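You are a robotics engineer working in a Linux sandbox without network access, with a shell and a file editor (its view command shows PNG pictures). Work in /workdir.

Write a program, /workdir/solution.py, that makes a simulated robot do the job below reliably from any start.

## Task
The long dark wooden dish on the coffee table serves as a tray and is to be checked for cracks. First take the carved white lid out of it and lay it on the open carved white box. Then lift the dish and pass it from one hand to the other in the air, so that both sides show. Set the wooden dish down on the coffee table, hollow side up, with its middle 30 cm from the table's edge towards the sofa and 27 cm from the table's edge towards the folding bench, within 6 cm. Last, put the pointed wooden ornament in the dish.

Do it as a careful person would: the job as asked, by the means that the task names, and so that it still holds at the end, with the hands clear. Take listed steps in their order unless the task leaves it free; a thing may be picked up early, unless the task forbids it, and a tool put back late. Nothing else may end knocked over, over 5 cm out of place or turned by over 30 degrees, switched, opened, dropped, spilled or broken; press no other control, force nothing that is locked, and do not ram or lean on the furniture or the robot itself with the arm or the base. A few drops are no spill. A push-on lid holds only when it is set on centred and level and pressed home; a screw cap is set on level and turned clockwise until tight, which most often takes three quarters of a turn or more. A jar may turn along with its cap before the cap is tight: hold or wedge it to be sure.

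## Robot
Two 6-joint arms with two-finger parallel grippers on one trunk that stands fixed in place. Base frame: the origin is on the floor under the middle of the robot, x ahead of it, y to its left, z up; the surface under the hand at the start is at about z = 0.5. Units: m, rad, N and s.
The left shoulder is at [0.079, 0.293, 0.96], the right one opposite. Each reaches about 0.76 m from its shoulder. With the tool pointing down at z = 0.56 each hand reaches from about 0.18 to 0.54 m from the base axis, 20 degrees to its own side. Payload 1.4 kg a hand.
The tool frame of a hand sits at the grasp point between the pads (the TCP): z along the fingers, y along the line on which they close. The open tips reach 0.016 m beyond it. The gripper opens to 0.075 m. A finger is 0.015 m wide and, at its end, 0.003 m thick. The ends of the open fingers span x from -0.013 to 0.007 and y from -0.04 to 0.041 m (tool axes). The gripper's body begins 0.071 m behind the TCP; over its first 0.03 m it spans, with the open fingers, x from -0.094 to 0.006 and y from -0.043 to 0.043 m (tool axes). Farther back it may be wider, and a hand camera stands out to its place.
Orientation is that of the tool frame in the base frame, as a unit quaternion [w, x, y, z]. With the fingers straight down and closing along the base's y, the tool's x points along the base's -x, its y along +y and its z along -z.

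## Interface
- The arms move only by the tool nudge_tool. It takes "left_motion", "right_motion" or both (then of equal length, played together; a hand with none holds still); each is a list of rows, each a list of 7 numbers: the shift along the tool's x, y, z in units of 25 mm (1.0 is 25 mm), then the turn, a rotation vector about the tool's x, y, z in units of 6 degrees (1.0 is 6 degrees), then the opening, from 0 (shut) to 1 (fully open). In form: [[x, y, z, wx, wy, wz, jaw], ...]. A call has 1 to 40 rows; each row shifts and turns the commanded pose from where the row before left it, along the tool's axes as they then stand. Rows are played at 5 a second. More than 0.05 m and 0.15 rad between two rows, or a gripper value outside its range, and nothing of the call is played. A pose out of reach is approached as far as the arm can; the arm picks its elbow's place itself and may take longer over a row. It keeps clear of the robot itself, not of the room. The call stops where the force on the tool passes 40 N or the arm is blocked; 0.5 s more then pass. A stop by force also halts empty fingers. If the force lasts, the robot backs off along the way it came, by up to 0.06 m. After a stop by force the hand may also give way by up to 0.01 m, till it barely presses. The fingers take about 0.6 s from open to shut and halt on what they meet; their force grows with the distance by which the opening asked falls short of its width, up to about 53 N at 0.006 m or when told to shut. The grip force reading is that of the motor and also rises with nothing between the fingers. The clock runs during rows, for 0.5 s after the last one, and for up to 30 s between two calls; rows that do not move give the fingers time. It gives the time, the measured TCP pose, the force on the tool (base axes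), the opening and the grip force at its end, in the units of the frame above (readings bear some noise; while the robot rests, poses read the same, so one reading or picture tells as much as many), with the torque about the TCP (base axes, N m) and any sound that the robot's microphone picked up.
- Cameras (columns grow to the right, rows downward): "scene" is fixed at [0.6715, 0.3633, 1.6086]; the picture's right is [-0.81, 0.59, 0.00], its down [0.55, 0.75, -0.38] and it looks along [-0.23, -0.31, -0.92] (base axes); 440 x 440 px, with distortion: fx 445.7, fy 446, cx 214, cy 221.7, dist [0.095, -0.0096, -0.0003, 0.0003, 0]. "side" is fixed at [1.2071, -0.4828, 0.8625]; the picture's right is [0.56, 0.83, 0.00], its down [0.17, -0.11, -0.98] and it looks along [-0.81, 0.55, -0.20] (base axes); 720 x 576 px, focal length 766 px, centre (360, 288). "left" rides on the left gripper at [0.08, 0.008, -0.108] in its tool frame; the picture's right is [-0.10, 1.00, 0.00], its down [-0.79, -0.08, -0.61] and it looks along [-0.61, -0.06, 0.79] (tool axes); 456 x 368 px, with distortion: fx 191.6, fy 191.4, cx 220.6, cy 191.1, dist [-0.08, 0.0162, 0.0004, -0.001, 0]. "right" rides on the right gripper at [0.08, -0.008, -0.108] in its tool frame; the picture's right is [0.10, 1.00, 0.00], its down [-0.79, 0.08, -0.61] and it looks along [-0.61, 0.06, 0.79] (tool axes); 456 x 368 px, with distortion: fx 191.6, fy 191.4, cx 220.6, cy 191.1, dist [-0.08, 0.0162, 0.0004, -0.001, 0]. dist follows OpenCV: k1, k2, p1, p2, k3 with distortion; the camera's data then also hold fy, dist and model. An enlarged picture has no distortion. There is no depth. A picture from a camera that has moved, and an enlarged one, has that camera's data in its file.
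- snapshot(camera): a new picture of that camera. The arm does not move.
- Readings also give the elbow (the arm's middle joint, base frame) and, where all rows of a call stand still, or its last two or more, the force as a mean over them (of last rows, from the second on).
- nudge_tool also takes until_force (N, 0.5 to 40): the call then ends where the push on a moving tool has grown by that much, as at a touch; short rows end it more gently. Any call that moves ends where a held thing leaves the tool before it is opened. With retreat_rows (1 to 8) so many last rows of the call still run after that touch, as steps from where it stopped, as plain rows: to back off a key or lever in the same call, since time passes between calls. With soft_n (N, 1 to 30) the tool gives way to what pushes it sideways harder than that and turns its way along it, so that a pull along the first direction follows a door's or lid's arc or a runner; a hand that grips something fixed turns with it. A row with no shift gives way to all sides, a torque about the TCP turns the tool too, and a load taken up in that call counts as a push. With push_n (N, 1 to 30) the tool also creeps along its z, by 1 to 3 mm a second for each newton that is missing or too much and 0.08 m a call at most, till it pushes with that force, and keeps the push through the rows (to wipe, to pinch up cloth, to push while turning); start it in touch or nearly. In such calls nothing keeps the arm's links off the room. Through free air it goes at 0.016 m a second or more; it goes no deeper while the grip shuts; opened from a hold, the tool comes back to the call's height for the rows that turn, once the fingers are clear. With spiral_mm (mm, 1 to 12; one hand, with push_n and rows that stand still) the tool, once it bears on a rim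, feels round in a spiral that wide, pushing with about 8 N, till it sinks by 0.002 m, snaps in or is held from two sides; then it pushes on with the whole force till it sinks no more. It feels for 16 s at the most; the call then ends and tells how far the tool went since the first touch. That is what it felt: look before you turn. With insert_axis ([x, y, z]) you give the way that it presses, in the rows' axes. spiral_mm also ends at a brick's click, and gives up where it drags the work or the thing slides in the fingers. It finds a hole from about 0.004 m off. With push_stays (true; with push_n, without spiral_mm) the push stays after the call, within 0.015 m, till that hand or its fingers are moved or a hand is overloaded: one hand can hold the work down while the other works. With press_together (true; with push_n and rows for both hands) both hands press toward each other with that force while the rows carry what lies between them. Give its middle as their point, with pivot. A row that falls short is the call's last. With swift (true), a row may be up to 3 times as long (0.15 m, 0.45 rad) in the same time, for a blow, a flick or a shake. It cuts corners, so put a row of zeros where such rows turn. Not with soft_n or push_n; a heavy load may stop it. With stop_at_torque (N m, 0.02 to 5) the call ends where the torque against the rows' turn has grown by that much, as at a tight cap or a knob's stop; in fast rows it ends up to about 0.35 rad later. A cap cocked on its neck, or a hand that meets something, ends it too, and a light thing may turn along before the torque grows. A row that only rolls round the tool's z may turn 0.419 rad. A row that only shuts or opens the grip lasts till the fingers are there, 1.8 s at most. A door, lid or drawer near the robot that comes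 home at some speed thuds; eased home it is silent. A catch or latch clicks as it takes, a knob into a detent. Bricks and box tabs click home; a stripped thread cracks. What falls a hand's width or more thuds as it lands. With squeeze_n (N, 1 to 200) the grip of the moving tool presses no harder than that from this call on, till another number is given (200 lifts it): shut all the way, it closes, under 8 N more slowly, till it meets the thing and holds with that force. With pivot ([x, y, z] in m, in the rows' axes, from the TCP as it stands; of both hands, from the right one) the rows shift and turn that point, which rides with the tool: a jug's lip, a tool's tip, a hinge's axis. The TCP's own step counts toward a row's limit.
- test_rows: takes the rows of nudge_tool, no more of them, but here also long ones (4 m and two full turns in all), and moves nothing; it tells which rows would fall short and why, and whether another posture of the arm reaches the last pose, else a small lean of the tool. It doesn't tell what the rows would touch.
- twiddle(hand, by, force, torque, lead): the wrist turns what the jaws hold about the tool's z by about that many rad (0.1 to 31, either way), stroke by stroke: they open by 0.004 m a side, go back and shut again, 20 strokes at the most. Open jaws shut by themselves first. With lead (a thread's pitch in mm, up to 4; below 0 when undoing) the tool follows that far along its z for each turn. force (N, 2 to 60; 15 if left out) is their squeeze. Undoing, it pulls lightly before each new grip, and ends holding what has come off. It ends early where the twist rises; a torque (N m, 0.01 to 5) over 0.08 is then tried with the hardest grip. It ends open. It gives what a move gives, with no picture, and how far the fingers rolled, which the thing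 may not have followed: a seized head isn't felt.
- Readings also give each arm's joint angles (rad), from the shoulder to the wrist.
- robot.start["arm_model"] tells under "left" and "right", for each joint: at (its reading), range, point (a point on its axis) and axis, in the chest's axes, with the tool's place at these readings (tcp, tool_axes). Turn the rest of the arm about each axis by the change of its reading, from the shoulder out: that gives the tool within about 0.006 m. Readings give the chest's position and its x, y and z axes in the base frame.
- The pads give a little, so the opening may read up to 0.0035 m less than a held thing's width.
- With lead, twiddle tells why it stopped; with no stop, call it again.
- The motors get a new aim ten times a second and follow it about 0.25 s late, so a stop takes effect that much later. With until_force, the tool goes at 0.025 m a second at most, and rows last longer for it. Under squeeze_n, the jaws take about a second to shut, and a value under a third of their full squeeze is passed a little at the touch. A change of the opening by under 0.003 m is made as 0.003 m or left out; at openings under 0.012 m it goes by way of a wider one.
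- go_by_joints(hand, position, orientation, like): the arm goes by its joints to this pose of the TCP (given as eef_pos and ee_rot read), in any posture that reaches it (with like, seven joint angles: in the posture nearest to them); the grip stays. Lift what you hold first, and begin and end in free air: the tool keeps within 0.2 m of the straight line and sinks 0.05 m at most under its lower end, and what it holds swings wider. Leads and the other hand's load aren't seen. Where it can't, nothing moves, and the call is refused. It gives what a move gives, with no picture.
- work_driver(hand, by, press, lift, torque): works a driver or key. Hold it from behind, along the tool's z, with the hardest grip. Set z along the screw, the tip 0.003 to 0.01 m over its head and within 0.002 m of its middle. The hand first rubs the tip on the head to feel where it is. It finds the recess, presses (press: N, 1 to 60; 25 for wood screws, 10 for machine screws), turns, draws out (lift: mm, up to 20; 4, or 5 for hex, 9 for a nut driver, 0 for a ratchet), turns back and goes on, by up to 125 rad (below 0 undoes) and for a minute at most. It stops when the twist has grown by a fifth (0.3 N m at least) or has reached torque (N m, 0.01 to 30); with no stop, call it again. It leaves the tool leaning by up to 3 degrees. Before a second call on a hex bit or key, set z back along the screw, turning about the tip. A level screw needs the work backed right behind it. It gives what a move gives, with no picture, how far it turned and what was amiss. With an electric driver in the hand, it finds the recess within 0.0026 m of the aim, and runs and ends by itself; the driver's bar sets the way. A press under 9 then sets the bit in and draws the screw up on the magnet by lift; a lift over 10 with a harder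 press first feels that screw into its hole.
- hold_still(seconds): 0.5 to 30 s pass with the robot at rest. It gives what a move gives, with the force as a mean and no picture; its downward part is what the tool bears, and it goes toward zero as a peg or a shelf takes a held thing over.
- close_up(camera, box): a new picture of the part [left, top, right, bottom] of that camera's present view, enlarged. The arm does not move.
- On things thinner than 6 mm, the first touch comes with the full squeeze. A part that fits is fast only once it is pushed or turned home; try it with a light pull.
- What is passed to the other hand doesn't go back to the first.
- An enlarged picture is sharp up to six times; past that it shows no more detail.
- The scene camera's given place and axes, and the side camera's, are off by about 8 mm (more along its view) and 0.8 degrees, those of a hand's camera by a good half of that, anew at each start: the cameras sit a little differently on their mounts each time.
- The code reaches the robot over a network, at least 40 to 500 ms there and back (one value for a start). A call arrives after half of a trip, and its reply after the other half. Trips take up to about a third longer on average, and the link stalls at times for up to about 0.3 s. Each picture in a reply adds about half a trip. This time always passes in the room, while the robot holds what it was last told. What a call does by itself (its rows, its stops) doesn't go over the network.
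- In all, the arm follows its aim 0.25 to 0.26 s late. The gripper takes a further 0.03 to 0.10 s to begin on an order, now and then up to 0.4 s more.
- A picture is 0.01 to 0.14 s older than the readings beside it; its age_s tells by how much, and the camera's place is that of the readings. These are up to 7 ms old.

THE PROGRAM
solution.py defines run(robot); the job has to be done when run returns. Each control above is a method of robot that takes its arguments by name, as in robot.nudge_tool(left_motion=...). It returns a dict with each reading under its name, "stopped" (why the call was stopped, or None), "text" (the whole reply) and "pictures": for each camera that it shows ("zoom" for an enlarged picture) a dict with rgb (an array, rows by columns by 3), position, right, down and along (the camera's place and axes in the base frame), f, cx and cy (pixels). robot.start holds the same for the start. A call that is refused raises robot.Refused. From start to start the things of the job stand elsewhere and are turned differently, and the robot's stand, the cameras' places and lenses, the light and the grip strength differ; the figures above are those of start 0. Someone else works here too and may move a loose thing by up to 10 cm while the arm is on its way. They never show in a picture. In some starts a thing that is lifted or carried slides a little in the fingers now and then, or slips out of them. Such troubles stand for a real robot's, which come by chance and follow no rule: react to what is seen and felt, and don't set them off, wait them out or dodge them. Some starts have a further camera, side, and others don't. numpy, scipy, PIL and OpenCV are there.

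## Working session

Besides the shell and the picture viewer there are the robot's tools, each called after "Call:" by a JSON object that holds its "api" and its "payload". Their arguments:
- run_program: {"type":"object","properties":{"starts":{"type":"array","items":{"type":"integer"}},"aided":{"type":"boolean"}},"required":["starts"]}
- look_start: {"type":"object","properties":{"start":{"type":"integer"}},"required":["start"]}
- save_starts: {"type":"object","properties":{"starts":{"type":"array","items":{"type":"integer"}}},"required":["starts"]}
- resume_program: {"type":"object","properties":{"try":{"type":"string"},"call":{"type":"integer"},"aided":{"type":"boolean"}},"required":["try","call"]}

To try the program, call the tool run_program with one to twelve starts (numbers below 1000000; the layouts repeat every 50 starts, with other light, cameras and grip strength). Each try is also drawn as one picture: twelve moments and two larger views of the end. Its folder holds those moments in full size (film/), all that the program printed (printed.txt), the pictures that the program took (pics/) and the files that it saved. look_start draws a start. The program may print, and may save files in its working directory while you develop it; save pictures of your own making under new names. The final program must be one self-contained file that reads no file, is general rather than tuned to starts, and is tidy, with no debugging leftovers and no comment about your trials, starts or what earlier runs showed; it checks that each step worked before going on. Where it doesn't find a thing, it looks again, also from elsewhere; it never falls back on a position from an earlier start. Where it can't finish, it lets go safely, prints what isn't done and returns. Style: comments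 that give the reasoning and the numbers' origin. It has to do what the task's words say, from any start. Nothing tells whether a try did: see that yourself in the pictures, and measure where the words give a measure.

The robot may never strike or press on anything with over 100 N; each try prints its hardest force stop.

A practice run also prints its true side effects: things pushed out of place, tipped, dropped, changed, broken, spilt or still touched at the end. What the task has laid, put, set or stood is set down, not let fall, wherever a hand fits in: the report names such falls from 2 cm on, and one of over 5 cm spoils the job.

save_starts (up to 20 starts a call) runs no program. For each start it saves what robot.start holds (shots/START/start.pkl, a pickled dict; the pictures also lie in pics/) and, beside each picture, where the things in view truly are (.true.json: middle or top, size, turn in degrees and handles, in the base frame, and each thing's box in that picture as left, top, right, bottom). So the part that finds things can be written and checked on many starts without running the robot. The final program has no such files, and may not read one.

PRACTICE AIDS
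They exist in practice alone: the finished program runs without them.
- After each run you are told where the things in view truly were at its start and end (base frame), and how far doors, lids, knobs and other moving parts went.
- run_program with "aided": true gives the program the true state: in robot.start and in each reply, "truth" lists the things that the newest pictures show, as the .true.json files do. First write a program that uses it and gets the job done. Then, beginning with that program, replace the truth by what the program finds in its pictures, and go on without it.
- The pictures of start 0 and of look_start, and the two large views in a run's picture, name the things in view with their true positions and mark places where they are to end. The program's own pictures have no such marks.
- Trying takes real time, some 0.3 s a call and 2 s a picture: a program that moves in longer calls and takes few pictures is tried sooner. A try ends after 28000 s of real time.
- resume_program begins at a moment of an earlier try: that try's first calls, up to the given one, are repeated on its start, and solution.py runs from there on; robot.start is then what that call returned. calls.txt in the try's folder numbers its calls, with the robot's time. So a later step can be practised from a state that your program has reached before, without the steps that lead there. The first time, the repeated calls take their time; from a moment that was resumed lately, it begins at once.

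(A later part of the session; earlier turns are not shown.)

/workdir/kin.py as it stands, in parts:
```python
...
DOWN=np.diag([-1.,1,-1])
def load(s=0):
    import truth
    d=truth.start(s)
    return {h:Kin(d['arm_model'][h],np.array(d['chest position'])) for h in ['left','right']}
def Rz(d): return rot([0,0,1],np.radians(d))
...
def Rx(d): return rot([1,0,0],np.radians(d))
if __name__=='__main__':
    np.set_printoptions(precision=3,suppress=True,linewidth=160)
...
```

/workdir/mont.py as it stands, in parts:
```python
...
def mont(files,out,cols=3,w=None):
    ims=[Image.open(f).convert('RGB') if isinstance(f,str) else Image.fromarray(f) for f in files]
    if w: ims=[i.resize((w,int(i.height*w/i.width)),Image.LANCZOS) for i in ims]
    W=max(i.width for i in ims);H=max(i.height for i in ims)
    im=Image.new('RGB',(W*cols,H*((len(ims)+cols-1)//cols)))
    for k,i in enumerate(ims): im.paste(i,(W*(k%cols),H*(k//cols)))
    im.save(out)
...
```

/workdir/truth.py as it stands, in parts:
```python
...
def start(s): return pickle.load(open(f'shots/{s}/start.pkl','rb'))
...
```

Call:
{"api": "run_program", "payload": {"starts": [11,12,18,20,21,24,27,30], "aided": true}}

```text
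start 11: the program ran to its end; ended at 5 s after 7 calls; force stops 0; side effects: none; picture: runs/006_start11/film.png
truly, at the start (base frame, m): carved lid middle [0.495, -0.225, 0.535], turned -90.0 degrees; carved box middle [0.395, 0.001, 0.541], turned -79.0 degrees; wooden dish middle [0.495, -0.225, 0.546], turned -120.0 degrees; coffee table top [0.42, 0.28, 0.5], turned -90.0 degrees; wooden ornament middle [0.606, 0.027, 0.571], turned -4.0 degrees; glass lid middle [0.364, -0.13, 0.628], turned -90.0 degrees; glass coaster middle [0.397, 0.001, 0.526], turned -80.0 degrees; glass coaster middle [0.397, 0.002, 0.521], turned -81.0 degrees; glass coaster middle [0.397, 0.001, 0.516], turned -80.0 degrees; glass coaster middle [0.397, 0.002, 0.511], turned -82.0 degrees; coaster stand middle [0.397, 0.002, 0.523], turned -81.0 degrees; jar candle middle [0.364, -0.13, 0.562], turned 148.0 degrees
truly, at the end (base frame, m): carved lid middle [0.495, -0.225, 0.535], turned -90.0 degrees; carved box middle [0.395, 0.001, 0.541], turned -79.0 degrees; wooden dish middle [0.495, -0.225, 0.546], turned -120.0 degrees; coffee table top [0.42, 0.28, 0.5], turned -90.0 degrees; wooden ornament middle [0.606, 0.027, 0.571], turned -4.0 degrees

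start 12: the program ran to its end; ended at 5 s after 7 calls; force stops 0; side effects: none; picture: runs/006_start12/film.png
truly, at the start (base frame, m): carved lid middle [0.495, -0.225, 0.535], turned -90.0 degrees; carved box middle [0.395, 0.001, 0.541], turned -79.0 degrees; wooden dish middle [0.495, -0.225, 0.546], turned -120.0 degrees; coffee table top [0.42, 0.28, 0.5], turned -90.0 degrees; wooden ornament middle [0.594, 0.103, 0.571], turned 146.0 degrees; glass lid middle [0.364, -0.13, 0.628], turned -90.0 degrees; jar candle middle [0.364, -0.13, 0.562], turned 148.0 degrees; glass coaster middle [0.397, 0.001, 0.526], turned -80.0 degrees; glass coaster middle [0.397, 0.002, 0.521], turned -81.0 degrees; glass coaster middle [0.397, 0.001, 0.516], turned -80.0 degrees; glass coaster middle [0.397, 0.002, 0.511], turned -82.0 degrees; coaster stand middle [0.397, 0.002, 0.523], turned -81.0 degrees
truly, at the end (base frame, m): carved lid middle [0.495, -0.225, 0.535], turned -90.0 degrees; carved box middle [0.395, 0.001, 0.541], turned -79.0 degrees; wooden dish middle [0.495, -0.225, 0.546], turned -120.0 degrees; coffee table top [0.42, 0.28, 0.5], turned -90.0 degrees; wooden ornament middle [0.594, 0.103, 0.571], turned 146.0 degrees

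start 18: the program ran to its end; ended at 6 s after 7 calls; force stops 0; side effects: none; picture: runs/006_start18/film.png
truly, at the start (base frame, m): carved lid middle [0.495, -0.225, 0.535], turned -90.0 degrees; carved box middle [0.395, 0.001, 0.541], turned -79.0 degrees; wooden dish middle [0.495, -0.225, 0.546], turned -120.0 degrees; coffee table top [0.42, 0.28, 0.5], turned -90.0 degrees; wooden ornament middle [0.626, 0.119, 0.571], turned 11.0 degrees; glass lid middle [0.364, -0.13, 0.628], turned -90.0 degrees; glass coaster middle [0.397, 0.001, 0.526], turned -80.0 degrees; glass coaster middle [0.397, 0.002, 0.521], turned -81.0 degrees; glass coaster middle [0.397, 0.001, 0.516], turned -80.0 degrees; glass coaster middle [0.397, 0.002, 0.511], turned -82.0 degrees; coaster stand middle [0.397, 0.002, 0.523], turned -81.0 degrees; jar candle middle [0.364, -0.13, 0.562], turned 148.0 degrees
truly, at the end (base frame, m): carved lid middle [0.495, -0.225, 0.535], turned -90.0 degrees; carved box middle [0.395, 0.001, 0.541], turned -79.0 degrees; wooden dish middle [0.495, -0.225, 0.546], turned -120.0 degrees; coffee table top [0.42, 0.28, 0.5], turned -90.0 degrees; wooden ornament middle [0.626, 0.119, 0.571], turned 11.0 degrees

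start 20: the program ran to its end; ended at 6 s after 7 calls; force stops 0; side effects: none; picture: runs/006_start20/film.png
truly, at the start (base frame, m): carved lid middle [0.495, -0.125, 0.535], turned -90.0 degrees; carved box middle [0.395, 0.101, 0.541], turned -79.0 degrees; wooden dish middle [0.495, -0.125, 0.546], turned -120.0 degrees; coffee table top [0.42, 0.38, 0.5], turned -90.0 degrees; wooden ornament middle [0.449, 0.271, 0.571], turned 101.0 degrees; glass lid middle [0.364, -0.03, 0.628], turned -90.0 degrees; jar candle middle [0.364, -0.03, 0.562], turned 148.0 degrees; glass coaster middle [0.397, 0.101, 0.526], turned -80.0 degrees; glass coaster middle [0.397, 0.102, 0.521], turned -81.0 degrees; glass coaster middle [0.397, 0.101, 0.516], turned -80.0 degrees; glass coaster middle [0.397, 0.102, 0.511], turned -82.0 degrees; coaster stand middle [0.397, 0.102, 0.523], turned -81.0 degrees
truly, at the end (base frame, m): carved lid middle [0.495, -0.125, 0.535], turned -90.0 degrees; carved box middle [0.395, 0.101, 0.541], turned -79.0 degrees; wooden dish middle [0.495, -0.125, 0.546], turned -120.0 degrees; coffee table top [0.42, 0.38, 0.5], turned -90.0 degrees; wooden ornament middle [0.449, 0.271, 0.571], turned 101.0 degrees

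start 21: the program ran to its end; ended at 5 s after 7 calls; force stops 0; side effects: none; picture: runs/006_start21/film.png
truly, at the start (base frame, m): carved lid middle [0.495, -0.175, 0.535], turned -90.0 degrees; carved box middle [0.395, 0.051, 0.541], turned -79.0 degrees; wooden dish middle [0.495, -0.175, 0.546], turned -120.0 degrees; coffee table top [0.42, 0.33, 0.5], turned -90.0 degrees; wooden ornament middle [0.6, 0.202, 0.571], turned -60.0 degrees; glass lid middle [0.364, -0.08, 0.628], turned -90.0 degrees; glass coaster middle [0.397, 0.051, 0.526], turned -80.0 degrees; glass coaster middle [0.397, 0.052, 0.521], turned -81.0 degrees; glass coaster middle [0.397, 0.051, 0.516], turned -80.0 degrees; glass coaster middle [0.397, 0.052, 0.511], turned -82.0 degrees; coaster stand middle [0.397, 0.052, 0.523], turned -81.0 degrees; jar candle middle [0.364, -0.08, 0.562], turned 148.0 degrees
truly, at the end (base frame, m): carved lid middle [0.495, -0.175, 0.535], turned -90.0 degrees; carved box middle [0.395, 0.051, 0.541], turned -79.0 degrees; wooden dish middle [0.495, -0.175, 0.546], turned -120.0 degrees; coffee table top [0.42, 0.33, 0.5], turned -90.0 degrees; wooden ornament middle [0.6, 0.202, 0.571], turned -60.0 degrees

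start 24: the program ran to its end; ended at 6 s after 7 calls; force stops 0; side effects: none; picture: runs/006_start24/film.png
truly, at the start (base frame, m): carved lid middle [0.495, -0.175, 0.535], turned -90.0 degrees; carved box middle [0.395, 0.051, 0.541], turned -79.0 degrees; wooden dish middle [0.495, -0.175, 0.546], turned -120.0 degrees; coffee table top [0.42, 0.33, 0.5], turned -90.0 degrees; wooden ornament middle [0.381, 0.152, 0.571], turned 14.0 degrees; glass lid middle [0.364, -0.08, 0.628], turned -90.0 degrees; jar candle middle [0.364, -0.08, 0.562], turned 148.0 degrees; glass coaster middle [0.397, 0.051, 0.526], turned -80.0 degrees; glass coaster middle [0.397, 0.052, 0.521], turned -81.0 degrees; glass coaster middle [0.397, 0.051, 0.516], turned -80.0 degrees; glass coaster middle [0.397, 0.052, 0.511], turned -82.0 degrees; coaster stand middle [0.397, 0.052, 0.523], turned -81.0 degrees
truly, at the end (base frame, m): carved lid middle [0.495, -0.175, 0.535], turned -90.0 degrees; carved box middle [0.395, 0.051, 0.541], turned -79.0 degrees; wooden dish middle [0.495, -0.175, 0.546], turned -120.0 degrees; coffee table top [0.42, 0.33, 0.5], turned -90.0 degrees; wooden ornament middle [0.381, 0.152, 0.571], turned 14.0 degrees

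start 27: the program ran to its end; ended at 5 s after 7 calls; force stops 0; side effects: none; picture: runs/006_start27/film.png
truly, at the start (base frame, m): carved lid middle [0.495, -0.125, 0.535], turned -90.0 degrees; carved box middle [0.395, 0.101, 0.541], turned -79.0 degrees; wooden dish middle [0.495, -0.125, 0.546], turned -120.0 degrees; coffee table top [0.42, 0.38, 0.5], turned -90.0 degrees; wooden ornament middle [0.553, 0.205, 0.571], turned -108.0 degrees; glass lid middle [0.364, -0.03, 0.628], turned -90.0 degrees; jar candle middle [0.364, -0.03, 0.562], turned 148.0 degrees; glass coaster middle [0.397, 0.101, 0.526], turned -80.0 degrees; glass coaster middle [0.397, 0.102, 0.521], turned -81.0 degrees; glass coaster middle [0.397, 0.101, 0.516], turned -80.0 degrees; glass coaster middle [0.397, 0.102, 0.511], turned -82.0 degrees; coaster stand middle [0.397, 0.102, 0.523], turned -81.0 degrees
truly, at the end (base frame, m): carved lid middle [0.495, -0.125, 0.535], turned -90.0 degrees; carved box middle [0.395, 0.101, 0.541], turned -79.0 degrees; wooden dish middle [0.495, -0.125, 0.546], turned -120.0 degrees; coffee table top [0.42, 0.38, 0.5], turned -90.0 degrees; wooden ornament middle [0.553, 0.205, 0.571], turned -108.0 degrees

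start 30: the program ran to its end; ended at 4 s after 7 calls; force stops 0; side effects: none; picture: runs/006_start30/film.png
truly, at the start (base frame, m): carved lid middle [0.545, -0.175, 0.535], turned -90.0 degrees; carved box middle [0.445, 0.051, 0.541], turned -79.0 degrees; wooden dish middle [0.545, -0.175, 0.546], turned -120.0 degrees; coffee table top [0.47, 0.33, 0.5], turned -90.0 degrees; wooden ornament middle [0.626, 0.206, 0.571], turned 107.0 degrees; glass lid middle [0.414, -0.08, 0.628], turned -90.0 degrees; glass coaster middle [0.447, 0.051, 0.526], turned -80.0 degrees; glass coaster middle [0.447, 0.052, 0.521], turned -81.0 degrees; glass coaster middle [0.447, 0.051, 0.516], turned -80.0 degrees; glass coaster middle [0.447, 0.052, 0.511], turned -82.0 degrees; coaster stand middle [0.447, 0.052, 0.523], turned -81.0 degrees; jar candle middle [0.414, -0.08, 0.562], turned 148.0 degrees
truly, at the end (base frame, m): carved lid middle [0.545, -0.175, 0.535], turned -90.0 degrees; carved box middle [0.445, 0.051, 0.541], turned -79.0 degrees; wooden dish middle [0.545, -0.175, 0.546], turned -120.0 degrees; coffee table top [0.47, 0.33, 0.5], turned -90.0 degrees; wooden ornament middle [0.626, 0.206, 0.571], turned 107.0 degrees
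```

```bash
cd /workdir; cat > ds.py <<'EOF'
import pickle,glob,re
def load(pat='runs/00[56]_start*'):
    D={}
    for f in glob.glob(pat+'/data.pkl'):
        D[int(re.search(r'start(\d+)',f).group(1))]=pickle.load(open(f,'rb'))
    return dict(sorted(D.items()))
EOF
python3 -c "
import ds,mont
D=ds.load(); print(list(D))
mont.mont([D[s][0]['side wooden ornament']['rgb'][:,100:620] for s in D],'v/a.png',6,280)
mont.mont([D[s][0]['side wooden dish']['rgb'][100:476] for s in [3,12,18,21,27,30]],'v/b.png',2,720)
"
```

```text
[1, 3, 4, 8, 11, 12, 18, 20, 21, 24, 27, 30]
```

View /workdir/v/a.png

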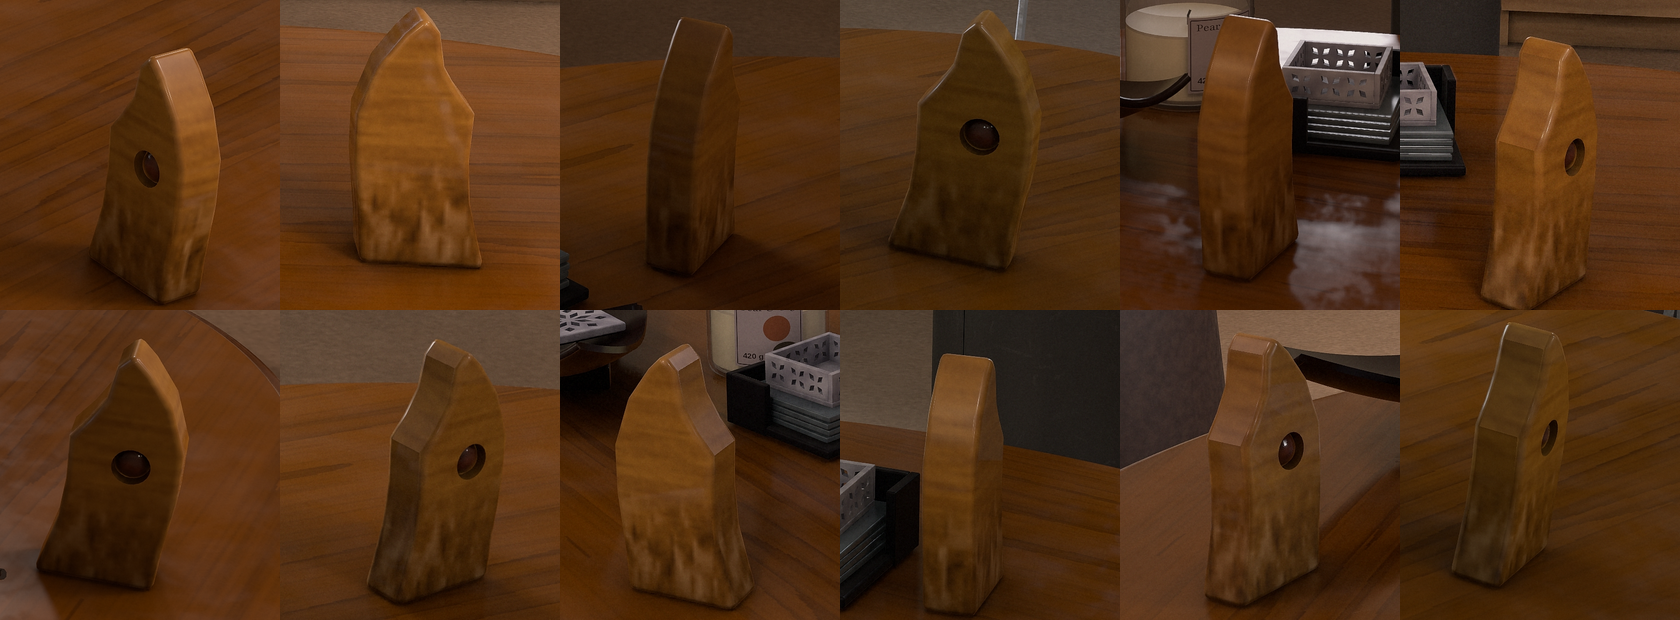

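View /workdir/v/b.png

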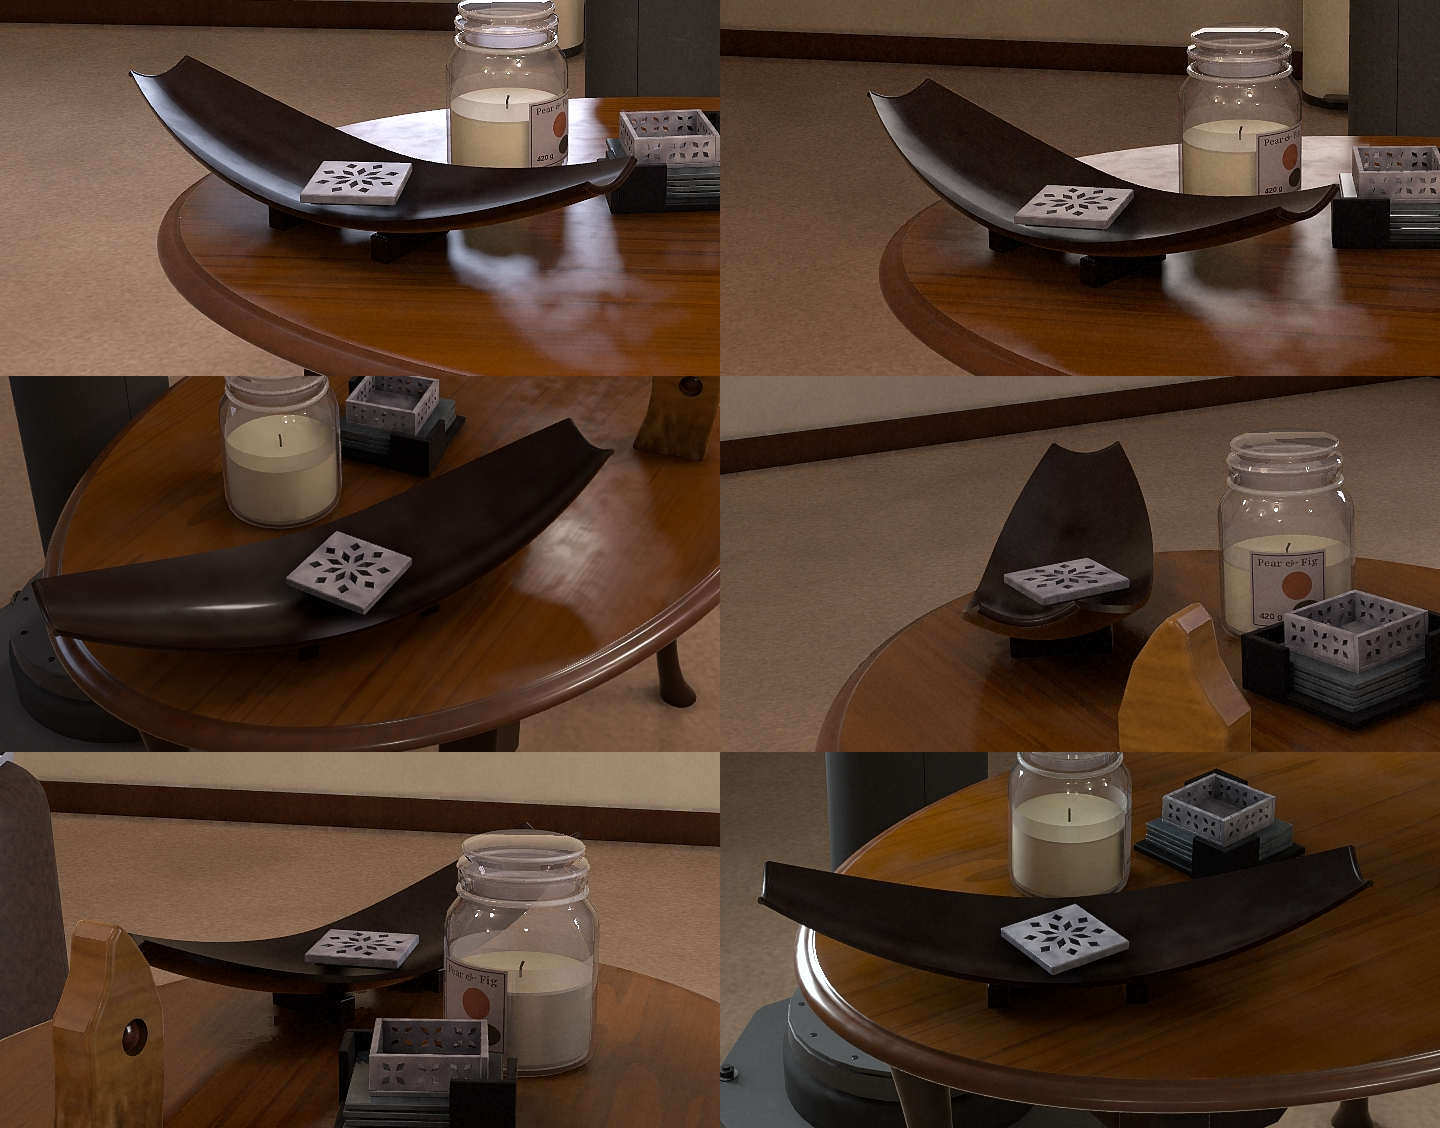

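```bash
cd /workdir
cat > vis.py <<'EOF'
import numpy as np, cv2
from kin import *
class Cam:
    def __init__(s,p):
        s.rgb=np.asarray(p['rgb']); s.p=np.array(p['position'],float)
        s.R=Rot.from_matrix(np.array([p['right'],p['down'],p['along']]).T).as_matrix()
        s.f=np.array([p['f'],p.get('fy',p['f'])]); s.c=np.array([p['cx'],p['cy']],float)
        s.d=np.array(p.get('dist',np.zeros(5)),float)
    def project(s,X):
        v=(np.asarray(X)-s.p)@s.R; x=v[...,0]/v[...,2]; y=v[...,1]/v[...,2]
        k1,k2,p1,p2,k3=s.d; r=x*x+y*y; g=1+r*(k1+r*(k2+r*k3))
        return np.stack([x*g+2*p1*x*y+p2*(r+2*x*x),y*g+p1*(r+2*y*y)+2*p2*x*y],-1)*s.f+s.c
    def ray(s,uv):
        K=np.array([[s.f[0],0,s.c[0]],[0,s.f[1],s.c[1]],[0,0,1]])
        n=cv2.undistortPoints(np.asarray(uv,float).reshape(-1,1,2),K,s.d).reshape(-1,2)
        return np.c_[n,np.ones(len(n))]@s.R.T
    def onplane(s,uv,z):
        r=s.ray(uv); return s.p+r*((z-s.p[2])/r[:,2])[:,None]
    def patch(s,o,ex,ey,hx,hy,res,img=None):
        a=np.arange(-hx,hx+res/2,res); b=np.arange(-hy,hy+res/2,res)
        X=np.array(o)+a[None,:,None]*np.array(ex)+b[:,None,None]*np.array(ey)
        uv=s.project(X).astype(np.float32)
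        return cv2.remap(s.rgb if img is None else img,uv[...,0],uv[...,1],cv2.INTER_CUBIC)
def grid(im,n,off=0):
    im=im.copy(); H,W=im.shape[:2]
    for k in range(-20,21):
        c=(0,255,0) if k==0 else (0,160,255)
        x=W//2+k*n; y=H//2+k*n
        if 0<=x<W: im[::4,x]=c
        if 0<=y<H: im[y,::4]=c
    return im
EOF
python3 -c "
import ds,mont,pickle,json
from vis import *
from PIL import Image
def L(f):
    p=json.load(open(f+'.json')); p['rgb']=np.array(Image.open(f+'.png').convert('RGB')); return Cam(p)
ims=[]
c=L('runs/004_start0/pics/008_zoom'); ims.append(grid(c.patch([0.545,-0.125,0.54],[0,1,0],[1,0,0],0.06,0.06,0.0002),50))
c=L('runs/004_start0/pics/009_zoom'); R=Rz(11); ims.append(grid(c.patch([0.445,0.101,0.554],R[:,1],R[:,0],0.06,0.06,0.0002),50))
D=ds.load()
P,T=D[12]; c=Cam(P['scene']); t=T['coffee table']['top']; ims.append(grid(c.patch(np.array(t)+[0,-0.2,0],[0,1,0],[1,0,0],0.6,0.6,0.002),50))
mont.mont(ims,'v/a.png',3)
"
```

```text
(no output)
```

View /workdir/v/a.png

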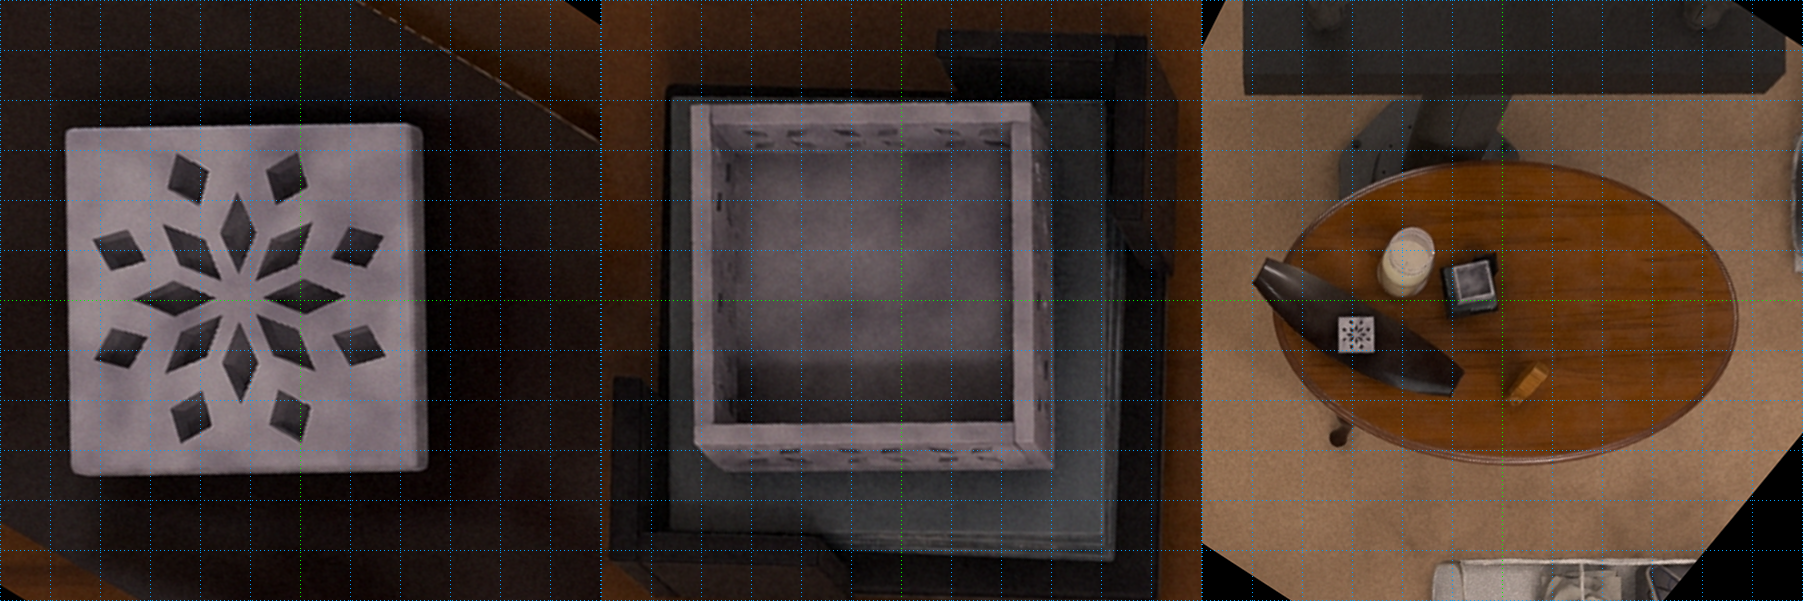

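```bash
cd /workdir; cat > meas.py <<'EOF'
import ds,mont,pickle,json
from vis import *
from scipy.optimize import least_squares
from scipy.ndimage import map_coordinates, gaussian_filter1d
np.set_printoptions(precision=4,suppress=True,linewidth=160)
def seg(a,b,n,m=0.12):
    t=np.linspace(m,1-m,n)[:,None]; a=np.array(a,float);b=np.array(b,float)
    return a+t*(b-a), np.tile((b-a)/np.linalg.norm(b-a),(n,1))
def poly(V,n):
    S=[seg(V[i],V[(i+1)%len(V)],n) for i in range(len(V))]
    return np.vstack([s[0] for s in S]),np.vstack([s[1] for s in S])
def lid_holes(sh):
    P=[];T=[]
    for (r0,r1,r2,w),off in [(sh[:4],0),(sh[4:8],22.5)]:
        for k in range(8):
            V=np.array([[r0,0,0],[r1,-w,0],[r2,0,0],[r1,w,0]])@Rz(45*k+off).T
            p,t=poly(V,3);P.append(p);T.append(t)
    return np.vstack(P),np.vstack(T)
def search(cam,F,X,T,rng,pol):
    uv=cam.project(X); t=cam.project(X+1e-4*T)-uv; t/=np.linalg.norm(t,axis=1)[:,None]
    n=np.c_[-t[:,1],t[:,0]]
    s=np.arange(-rng-2,rng+2.1,0.5)
    prof=0
    for a in (-1.5,0,1.5):
        q=uv[:,None]+s[None,:,None]*n[:,None]+a*t[:,None]
        prof=prof+map_coordinates(F,[q[...,1],q[...,0]],order=1,mode='nearest')
    g=gaussian_filter1d(prof/3,1.5,axis=1,order=1); g=np.abs(g) if pol==0 else g*pol
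    k=np.argmax(g[:,2:-2]*np.exp(-0.5*(s[2:-2]/rng)**2),1)+2; i=np.arange(len(k))
    a,b,c=g[i,k-1],g[i,k],g[i,k+1]
    d=s[k]+0.5*np.clip(0.5*(a-c)/np.minimum(a-2*b+c,-1e-9),-1,1)
    H,W=F.shape; ok=(uv[:,0]>3)&(uv[:,0]<W-4)&(uv[:,1]>3)&(uv[:,1]<H-4)
    return uv+d[:,None]*n,n,b*ok
LID=np.array([0.0045,0.013,0.021,0.0038,0.0205,0.026,0.031,0.0038])
def anchor(cam,T):
    """turn the camera so that the lid lies where it truly is"""
    c=np.array(T['carved lid']['centre'])+[0,0,0.005]
    F=np.log(cam.rgb[...,2].astype(float)+10)
    P,Tn=lid_holes(LID)
    pt=cam.patch(c,[1,0,0],[0,1,0],0.09,0.09,0.001,F.astype(np.float32))
    tm=np.ones((67,67),np.float32)
    for (r0,r1,r2,w),off in [(LID[:4],0),(LID[4:8],22.5)]:
        for k in range(8):
            V=np.array([[r0,0,0],[r1,-w,0],[r2,0,0],[r1,w,0]])@Rz(45*k+off).T
            cv2.fillPoly(tm,[np.round((V[:,:2]*1000+33)*16).astype(np.int32)],0,shift=4)
    m=cv2.matchTemplate(pt,tm,cv2.TM_CCOEFF_NORMED); j,i=np.unravel_index(m.argmax(),m.shape)
    a=c+np.array([i-57,j-57,0])*0.001-cam.p; b=c-cam.p
    w=np.cross(a/np.linalg.norm(a),b/np.linalg.norm(b)); cam.R=Rot.from_rotvec(w).as_matrix()@cam.R
    for rng in (3,2,2):
        q,n,wt=search(cam,F,P+c,Tn,rng,1); R0=cam.R.copy()
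        def res(x):
            cam.R=Rot.from_rotvec(x).as_matrix()@R0
            return np.r_[((cam.project(P+c)-q)*n).sum(1)*np.clip(wt/np.median(wt),0,1),x*30]
        res(least_squares(res,np.zeros(3),loss='soft_l1').x)
    return m.max()
def dish(sh,cam):
    L,w0,w1,pw,z0,z1,pz,d1,e=sh
    u=np.linspace(-0.97,0.97,60)
    def rim(u,sg): return np.c_[u*L,sg*(w0-(w0-w1)*np.abs(u)**pw),z0+(z1-z0)*np.abs(u)**pz]
    v=np.linspace(-0.8,0.8,7)
    def end(v,sg): return np.c_[sg*(L-e*(1-v*v)),v*w1,z1-d1*(1-v*v)]
    P=np.vstack([rim(u,-1),end(v,1),rim(-u,1),end(-v,-1)])
    Q=np.vstack([rim(u+1e-4,-1),end(v+1e-4,1),rim(-u-1e-4,1),end(-v-1e-4,-1)])
    T=Q-P; return P,T/np.linalg.norm(T,axis=1)[:,None]
def draw(cam,X,im=None,col=(0,255,0)):
    im=np.clip(cam.rgb*1.6,0,255).astype(np.uint8) if im is None else im
    for p in cam.project(X): cv2.circle(im,tuple(np.round(p*8).astype(int)),8,col,-1,shift=3)
    return im
if __name__=='__main__':
    D=ds.load(); V=[]
    for s,(P,T) in D.items():
        for k in ['scene wooden dish','side wooden dish']:
            cam=Cam(P[k]); sc=anchor(cam,T)
            if sc>0.4: V.append((s,k,cam,T))
    pickle.dump(V,open('v/anch.pkl','wb'))
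    sh=np.array([0.215,0.062,0.028,2,0.541,0.593,2,0.012,0.0]); R=Rz(60)
    for rng in (10,6,4,3):
        obs=[]
        for s,k,cam,T in V:
            c=np.array(T['wooden dish']['centre'])*[1,1,0]
            F=np.log(cam.rgb[...,0].astype(float)+10); P,Tn=dish(sh,cam)
            q,n,wt=search(cam,F,P@R.T+c,Tn@R.T,rng,1)
            use=wt>0.015
            # only edges that are silhouettes: the view comes from above or from across the dish
            e=(cam.p-c)@R-P; out=np.cross(Tn,[0,0,1]); use&=(e*out).sum(1)<0.5*e[:,2]
            obs.append((cam,c,q,n,use))
        def res(sh):
            P,_=dish(sh,None)
            return np.concatenate([(((cam.project(P@R.T+c)-q)*n).sum(1))[use] for cam,c,q,n,use in obs])
        r=least_squares(res,sh,loss='cauchy',x_scale=np.abs(sh)+0.01); sh=r.x; print(sh,np.median(np.abs(r.fun)),len(r.fun))
    ims=[]
    for s,k,cam,T in V:
        if k[:4]=='side' and s in (3,18,21,30):
            c=np.array(T['wooden dish']['centre'])*[1,1,0]; ims.append(draw(cam,dish(sh,cam)[0]@R.T+c)[100:476])
    mont.mont(ims,'v/a.png',2)
EOF
python3 meas.py
```

```text
[ 0.2164  0.062   0.0272  2.5006  0.5365  0.5936  1.7809  0.0119 -0.0002] 0.5954637101149174 2437
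[ 0.2164  0.0621  0.0272  2.4876  0.5364  0.5935  1.7685  0.0118 -0.0003] 0.567847425301012 2403
[ 0.2164  0.062   0.0271  2.4907  0.5364  0.5935  1.769   0.012  -0.0004] 0.5490978258150798 2364
[ 0.2165  0.062   0.0271  2.4945  0.5364  0.5935  1.7678  0.0119 -0.0003] 0.5387570643073272 2335
```

View /workdir/v/a.png

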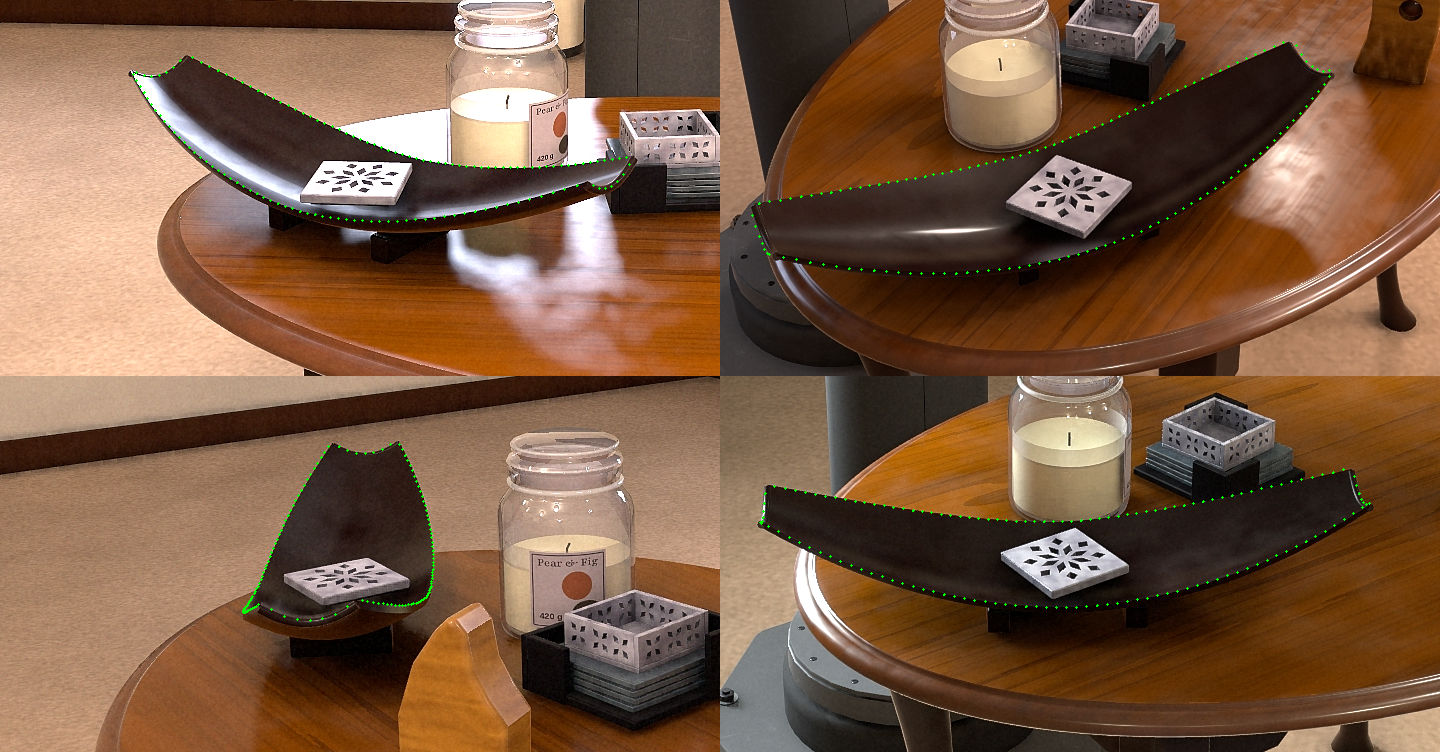

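```bash
cd /workdir
cat > m2.py <<'EOF'
from meas import *
D=ds.load(); V=pickle.load(open('v/anch.pkl','rb'))
A={(s,k.split()[0]):cam for s,k,cam,T in V}
ims=[]
for s in [3,8,21]:
    P,T=D[s]; cam=Cam(P['side wooden ornament']); cam.R=A[s,'side'].R
    o=T['wooden ornament']; R=Rz(o['yaw']); c=np.array(o['centre']); sg=np.sign((cam.p-c)@R[:,1]); print(s,sg)
    im=cam.patch(c+sg*0.015*R[:,1],R[:,0],[0,0,-1],0.05,0.08,0.0002)
    ims.append(grid(np.clip(im*1.8,0,255).astype(np.uint8),50))
mont.mont(ims,'v/a.png',3)
# table
for s,(P,T) in D.items():
    if (s,'scene') not in A: continue
    cam=Cam(P['scene']); cam.R=A[s,'scene'].R
    t=np.array(T['coffee table']['top']); x=np.array([t[0]+0.025,t[1]-0.19,0.305,0.46,0])
    F=np.log((cam.rgb[...,2]+10.)/(cam.rgb[...,0]+10.))+0.5*np.log(cam.rgb[...,1]+10.)
    a=np.linspace(0,2*np.pi,200)
    def el(x,a): return np.c_[x[2]*np.cos(a),x[3]*np.sin(a),0*a]@Rz(x[4]).T+[x[0],x[1],0.495]
    for rng in (10,5,3,2):
        X=el(x,a);Tn=el(x,a+1e-3)-X;Tn/=np.linalg.norm(Tn,axis=1)[:,None]
        q,n,wt=search(cam,F,X,Tn,rng,1); use=wt>0.02
        x=least_squares(lambda x:((cam.project(el(x,a))-q)*n).sum(1)[use],x,loss='cauchy').x
    print(s,x-[t[0],t[1],0,0,0],use.sum())
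EOF
python3 m2.py
```

```text
3 1.0
8 -1.0
21 1.0
1 [ 0.0141 -0.2021  0.297   0.4616 -2.8868] 164
3 [ 0.0197 -0.2003  0.293   0.4701 -1.9285] 174
4 [ 0.025  -0.1885  0.2998  0.4721 -1.7155] 134
8 [ 0.0214 -0.197   0.2955  0.4652 -0.6333] 191
11 [ 0.0244 -0.2002  0.2885  0.4632 -1.2639] 153
12 [ 0.0186 -0.202   0.2893  0.4681 -1.9747] 194
18 [ 0.0207 -0.2016  0.2922  0.4649 -1.1556] 189
20 [ 0.0216 -0.2005  0.3037  0.4651 -0.0493] 193
21 [ 0.0212 -0.2079  0.2866  0.4595 -1.8822] 174
24 [ 0.0268 -0.1918  0.3007  0.4692 -2.3218] 164
27 [ 0.02   -0.2064  0.2933  0.4568 -0.2803] 144
30 [ 0.0203 -0.1975  0.2959  0.4675 -0.6001] 192
```

View /workdir/v/a.png

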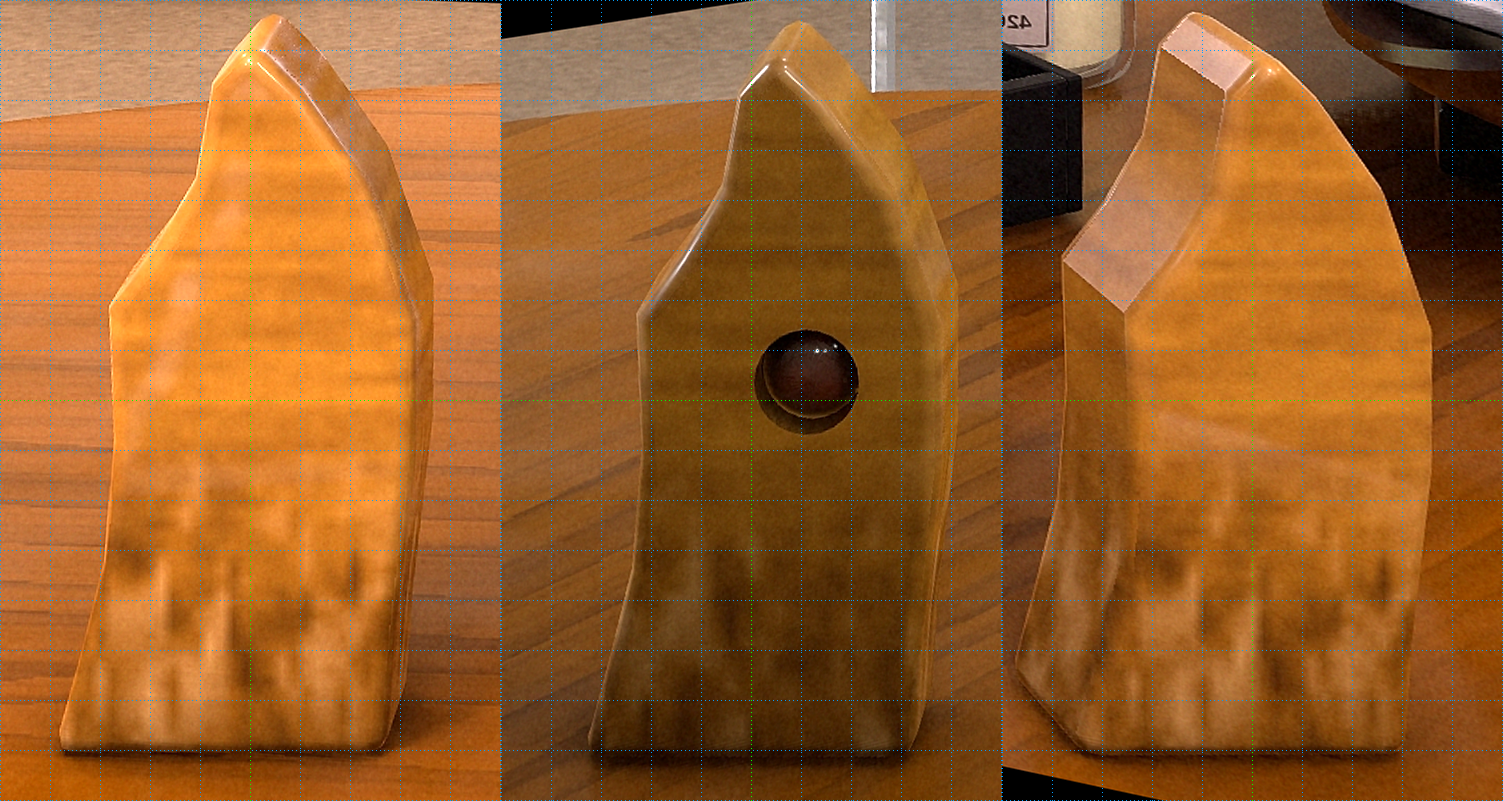

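```bash
cd /workdir
python3 -c "
from PIL import Image
a=Image.open('start0/pics/000_scene.png').crop((200,235,440,285)).resize((1440,300),Image.LANCZOS)
b=Image.open('start0/pics/000_side.png').crop((340,345,720,420)).resize((1520,300),Image.LANCZOS)
c=Image.open('shots/0/pics/000_side.png').crop((140,0,500,170)).resize((1440,680),Image.LANCZOS).point(lambda v:min(255,v*1.7))
im=Image.new('RGB',(1520,1280)); im.paste(a,(0,0)); im.paste(b,(0,300)); im.paste(c,(0,600)); im.resize((1140,960),Image.LANCZOS).save('v/a.png')"
```

```text
(no output)
```

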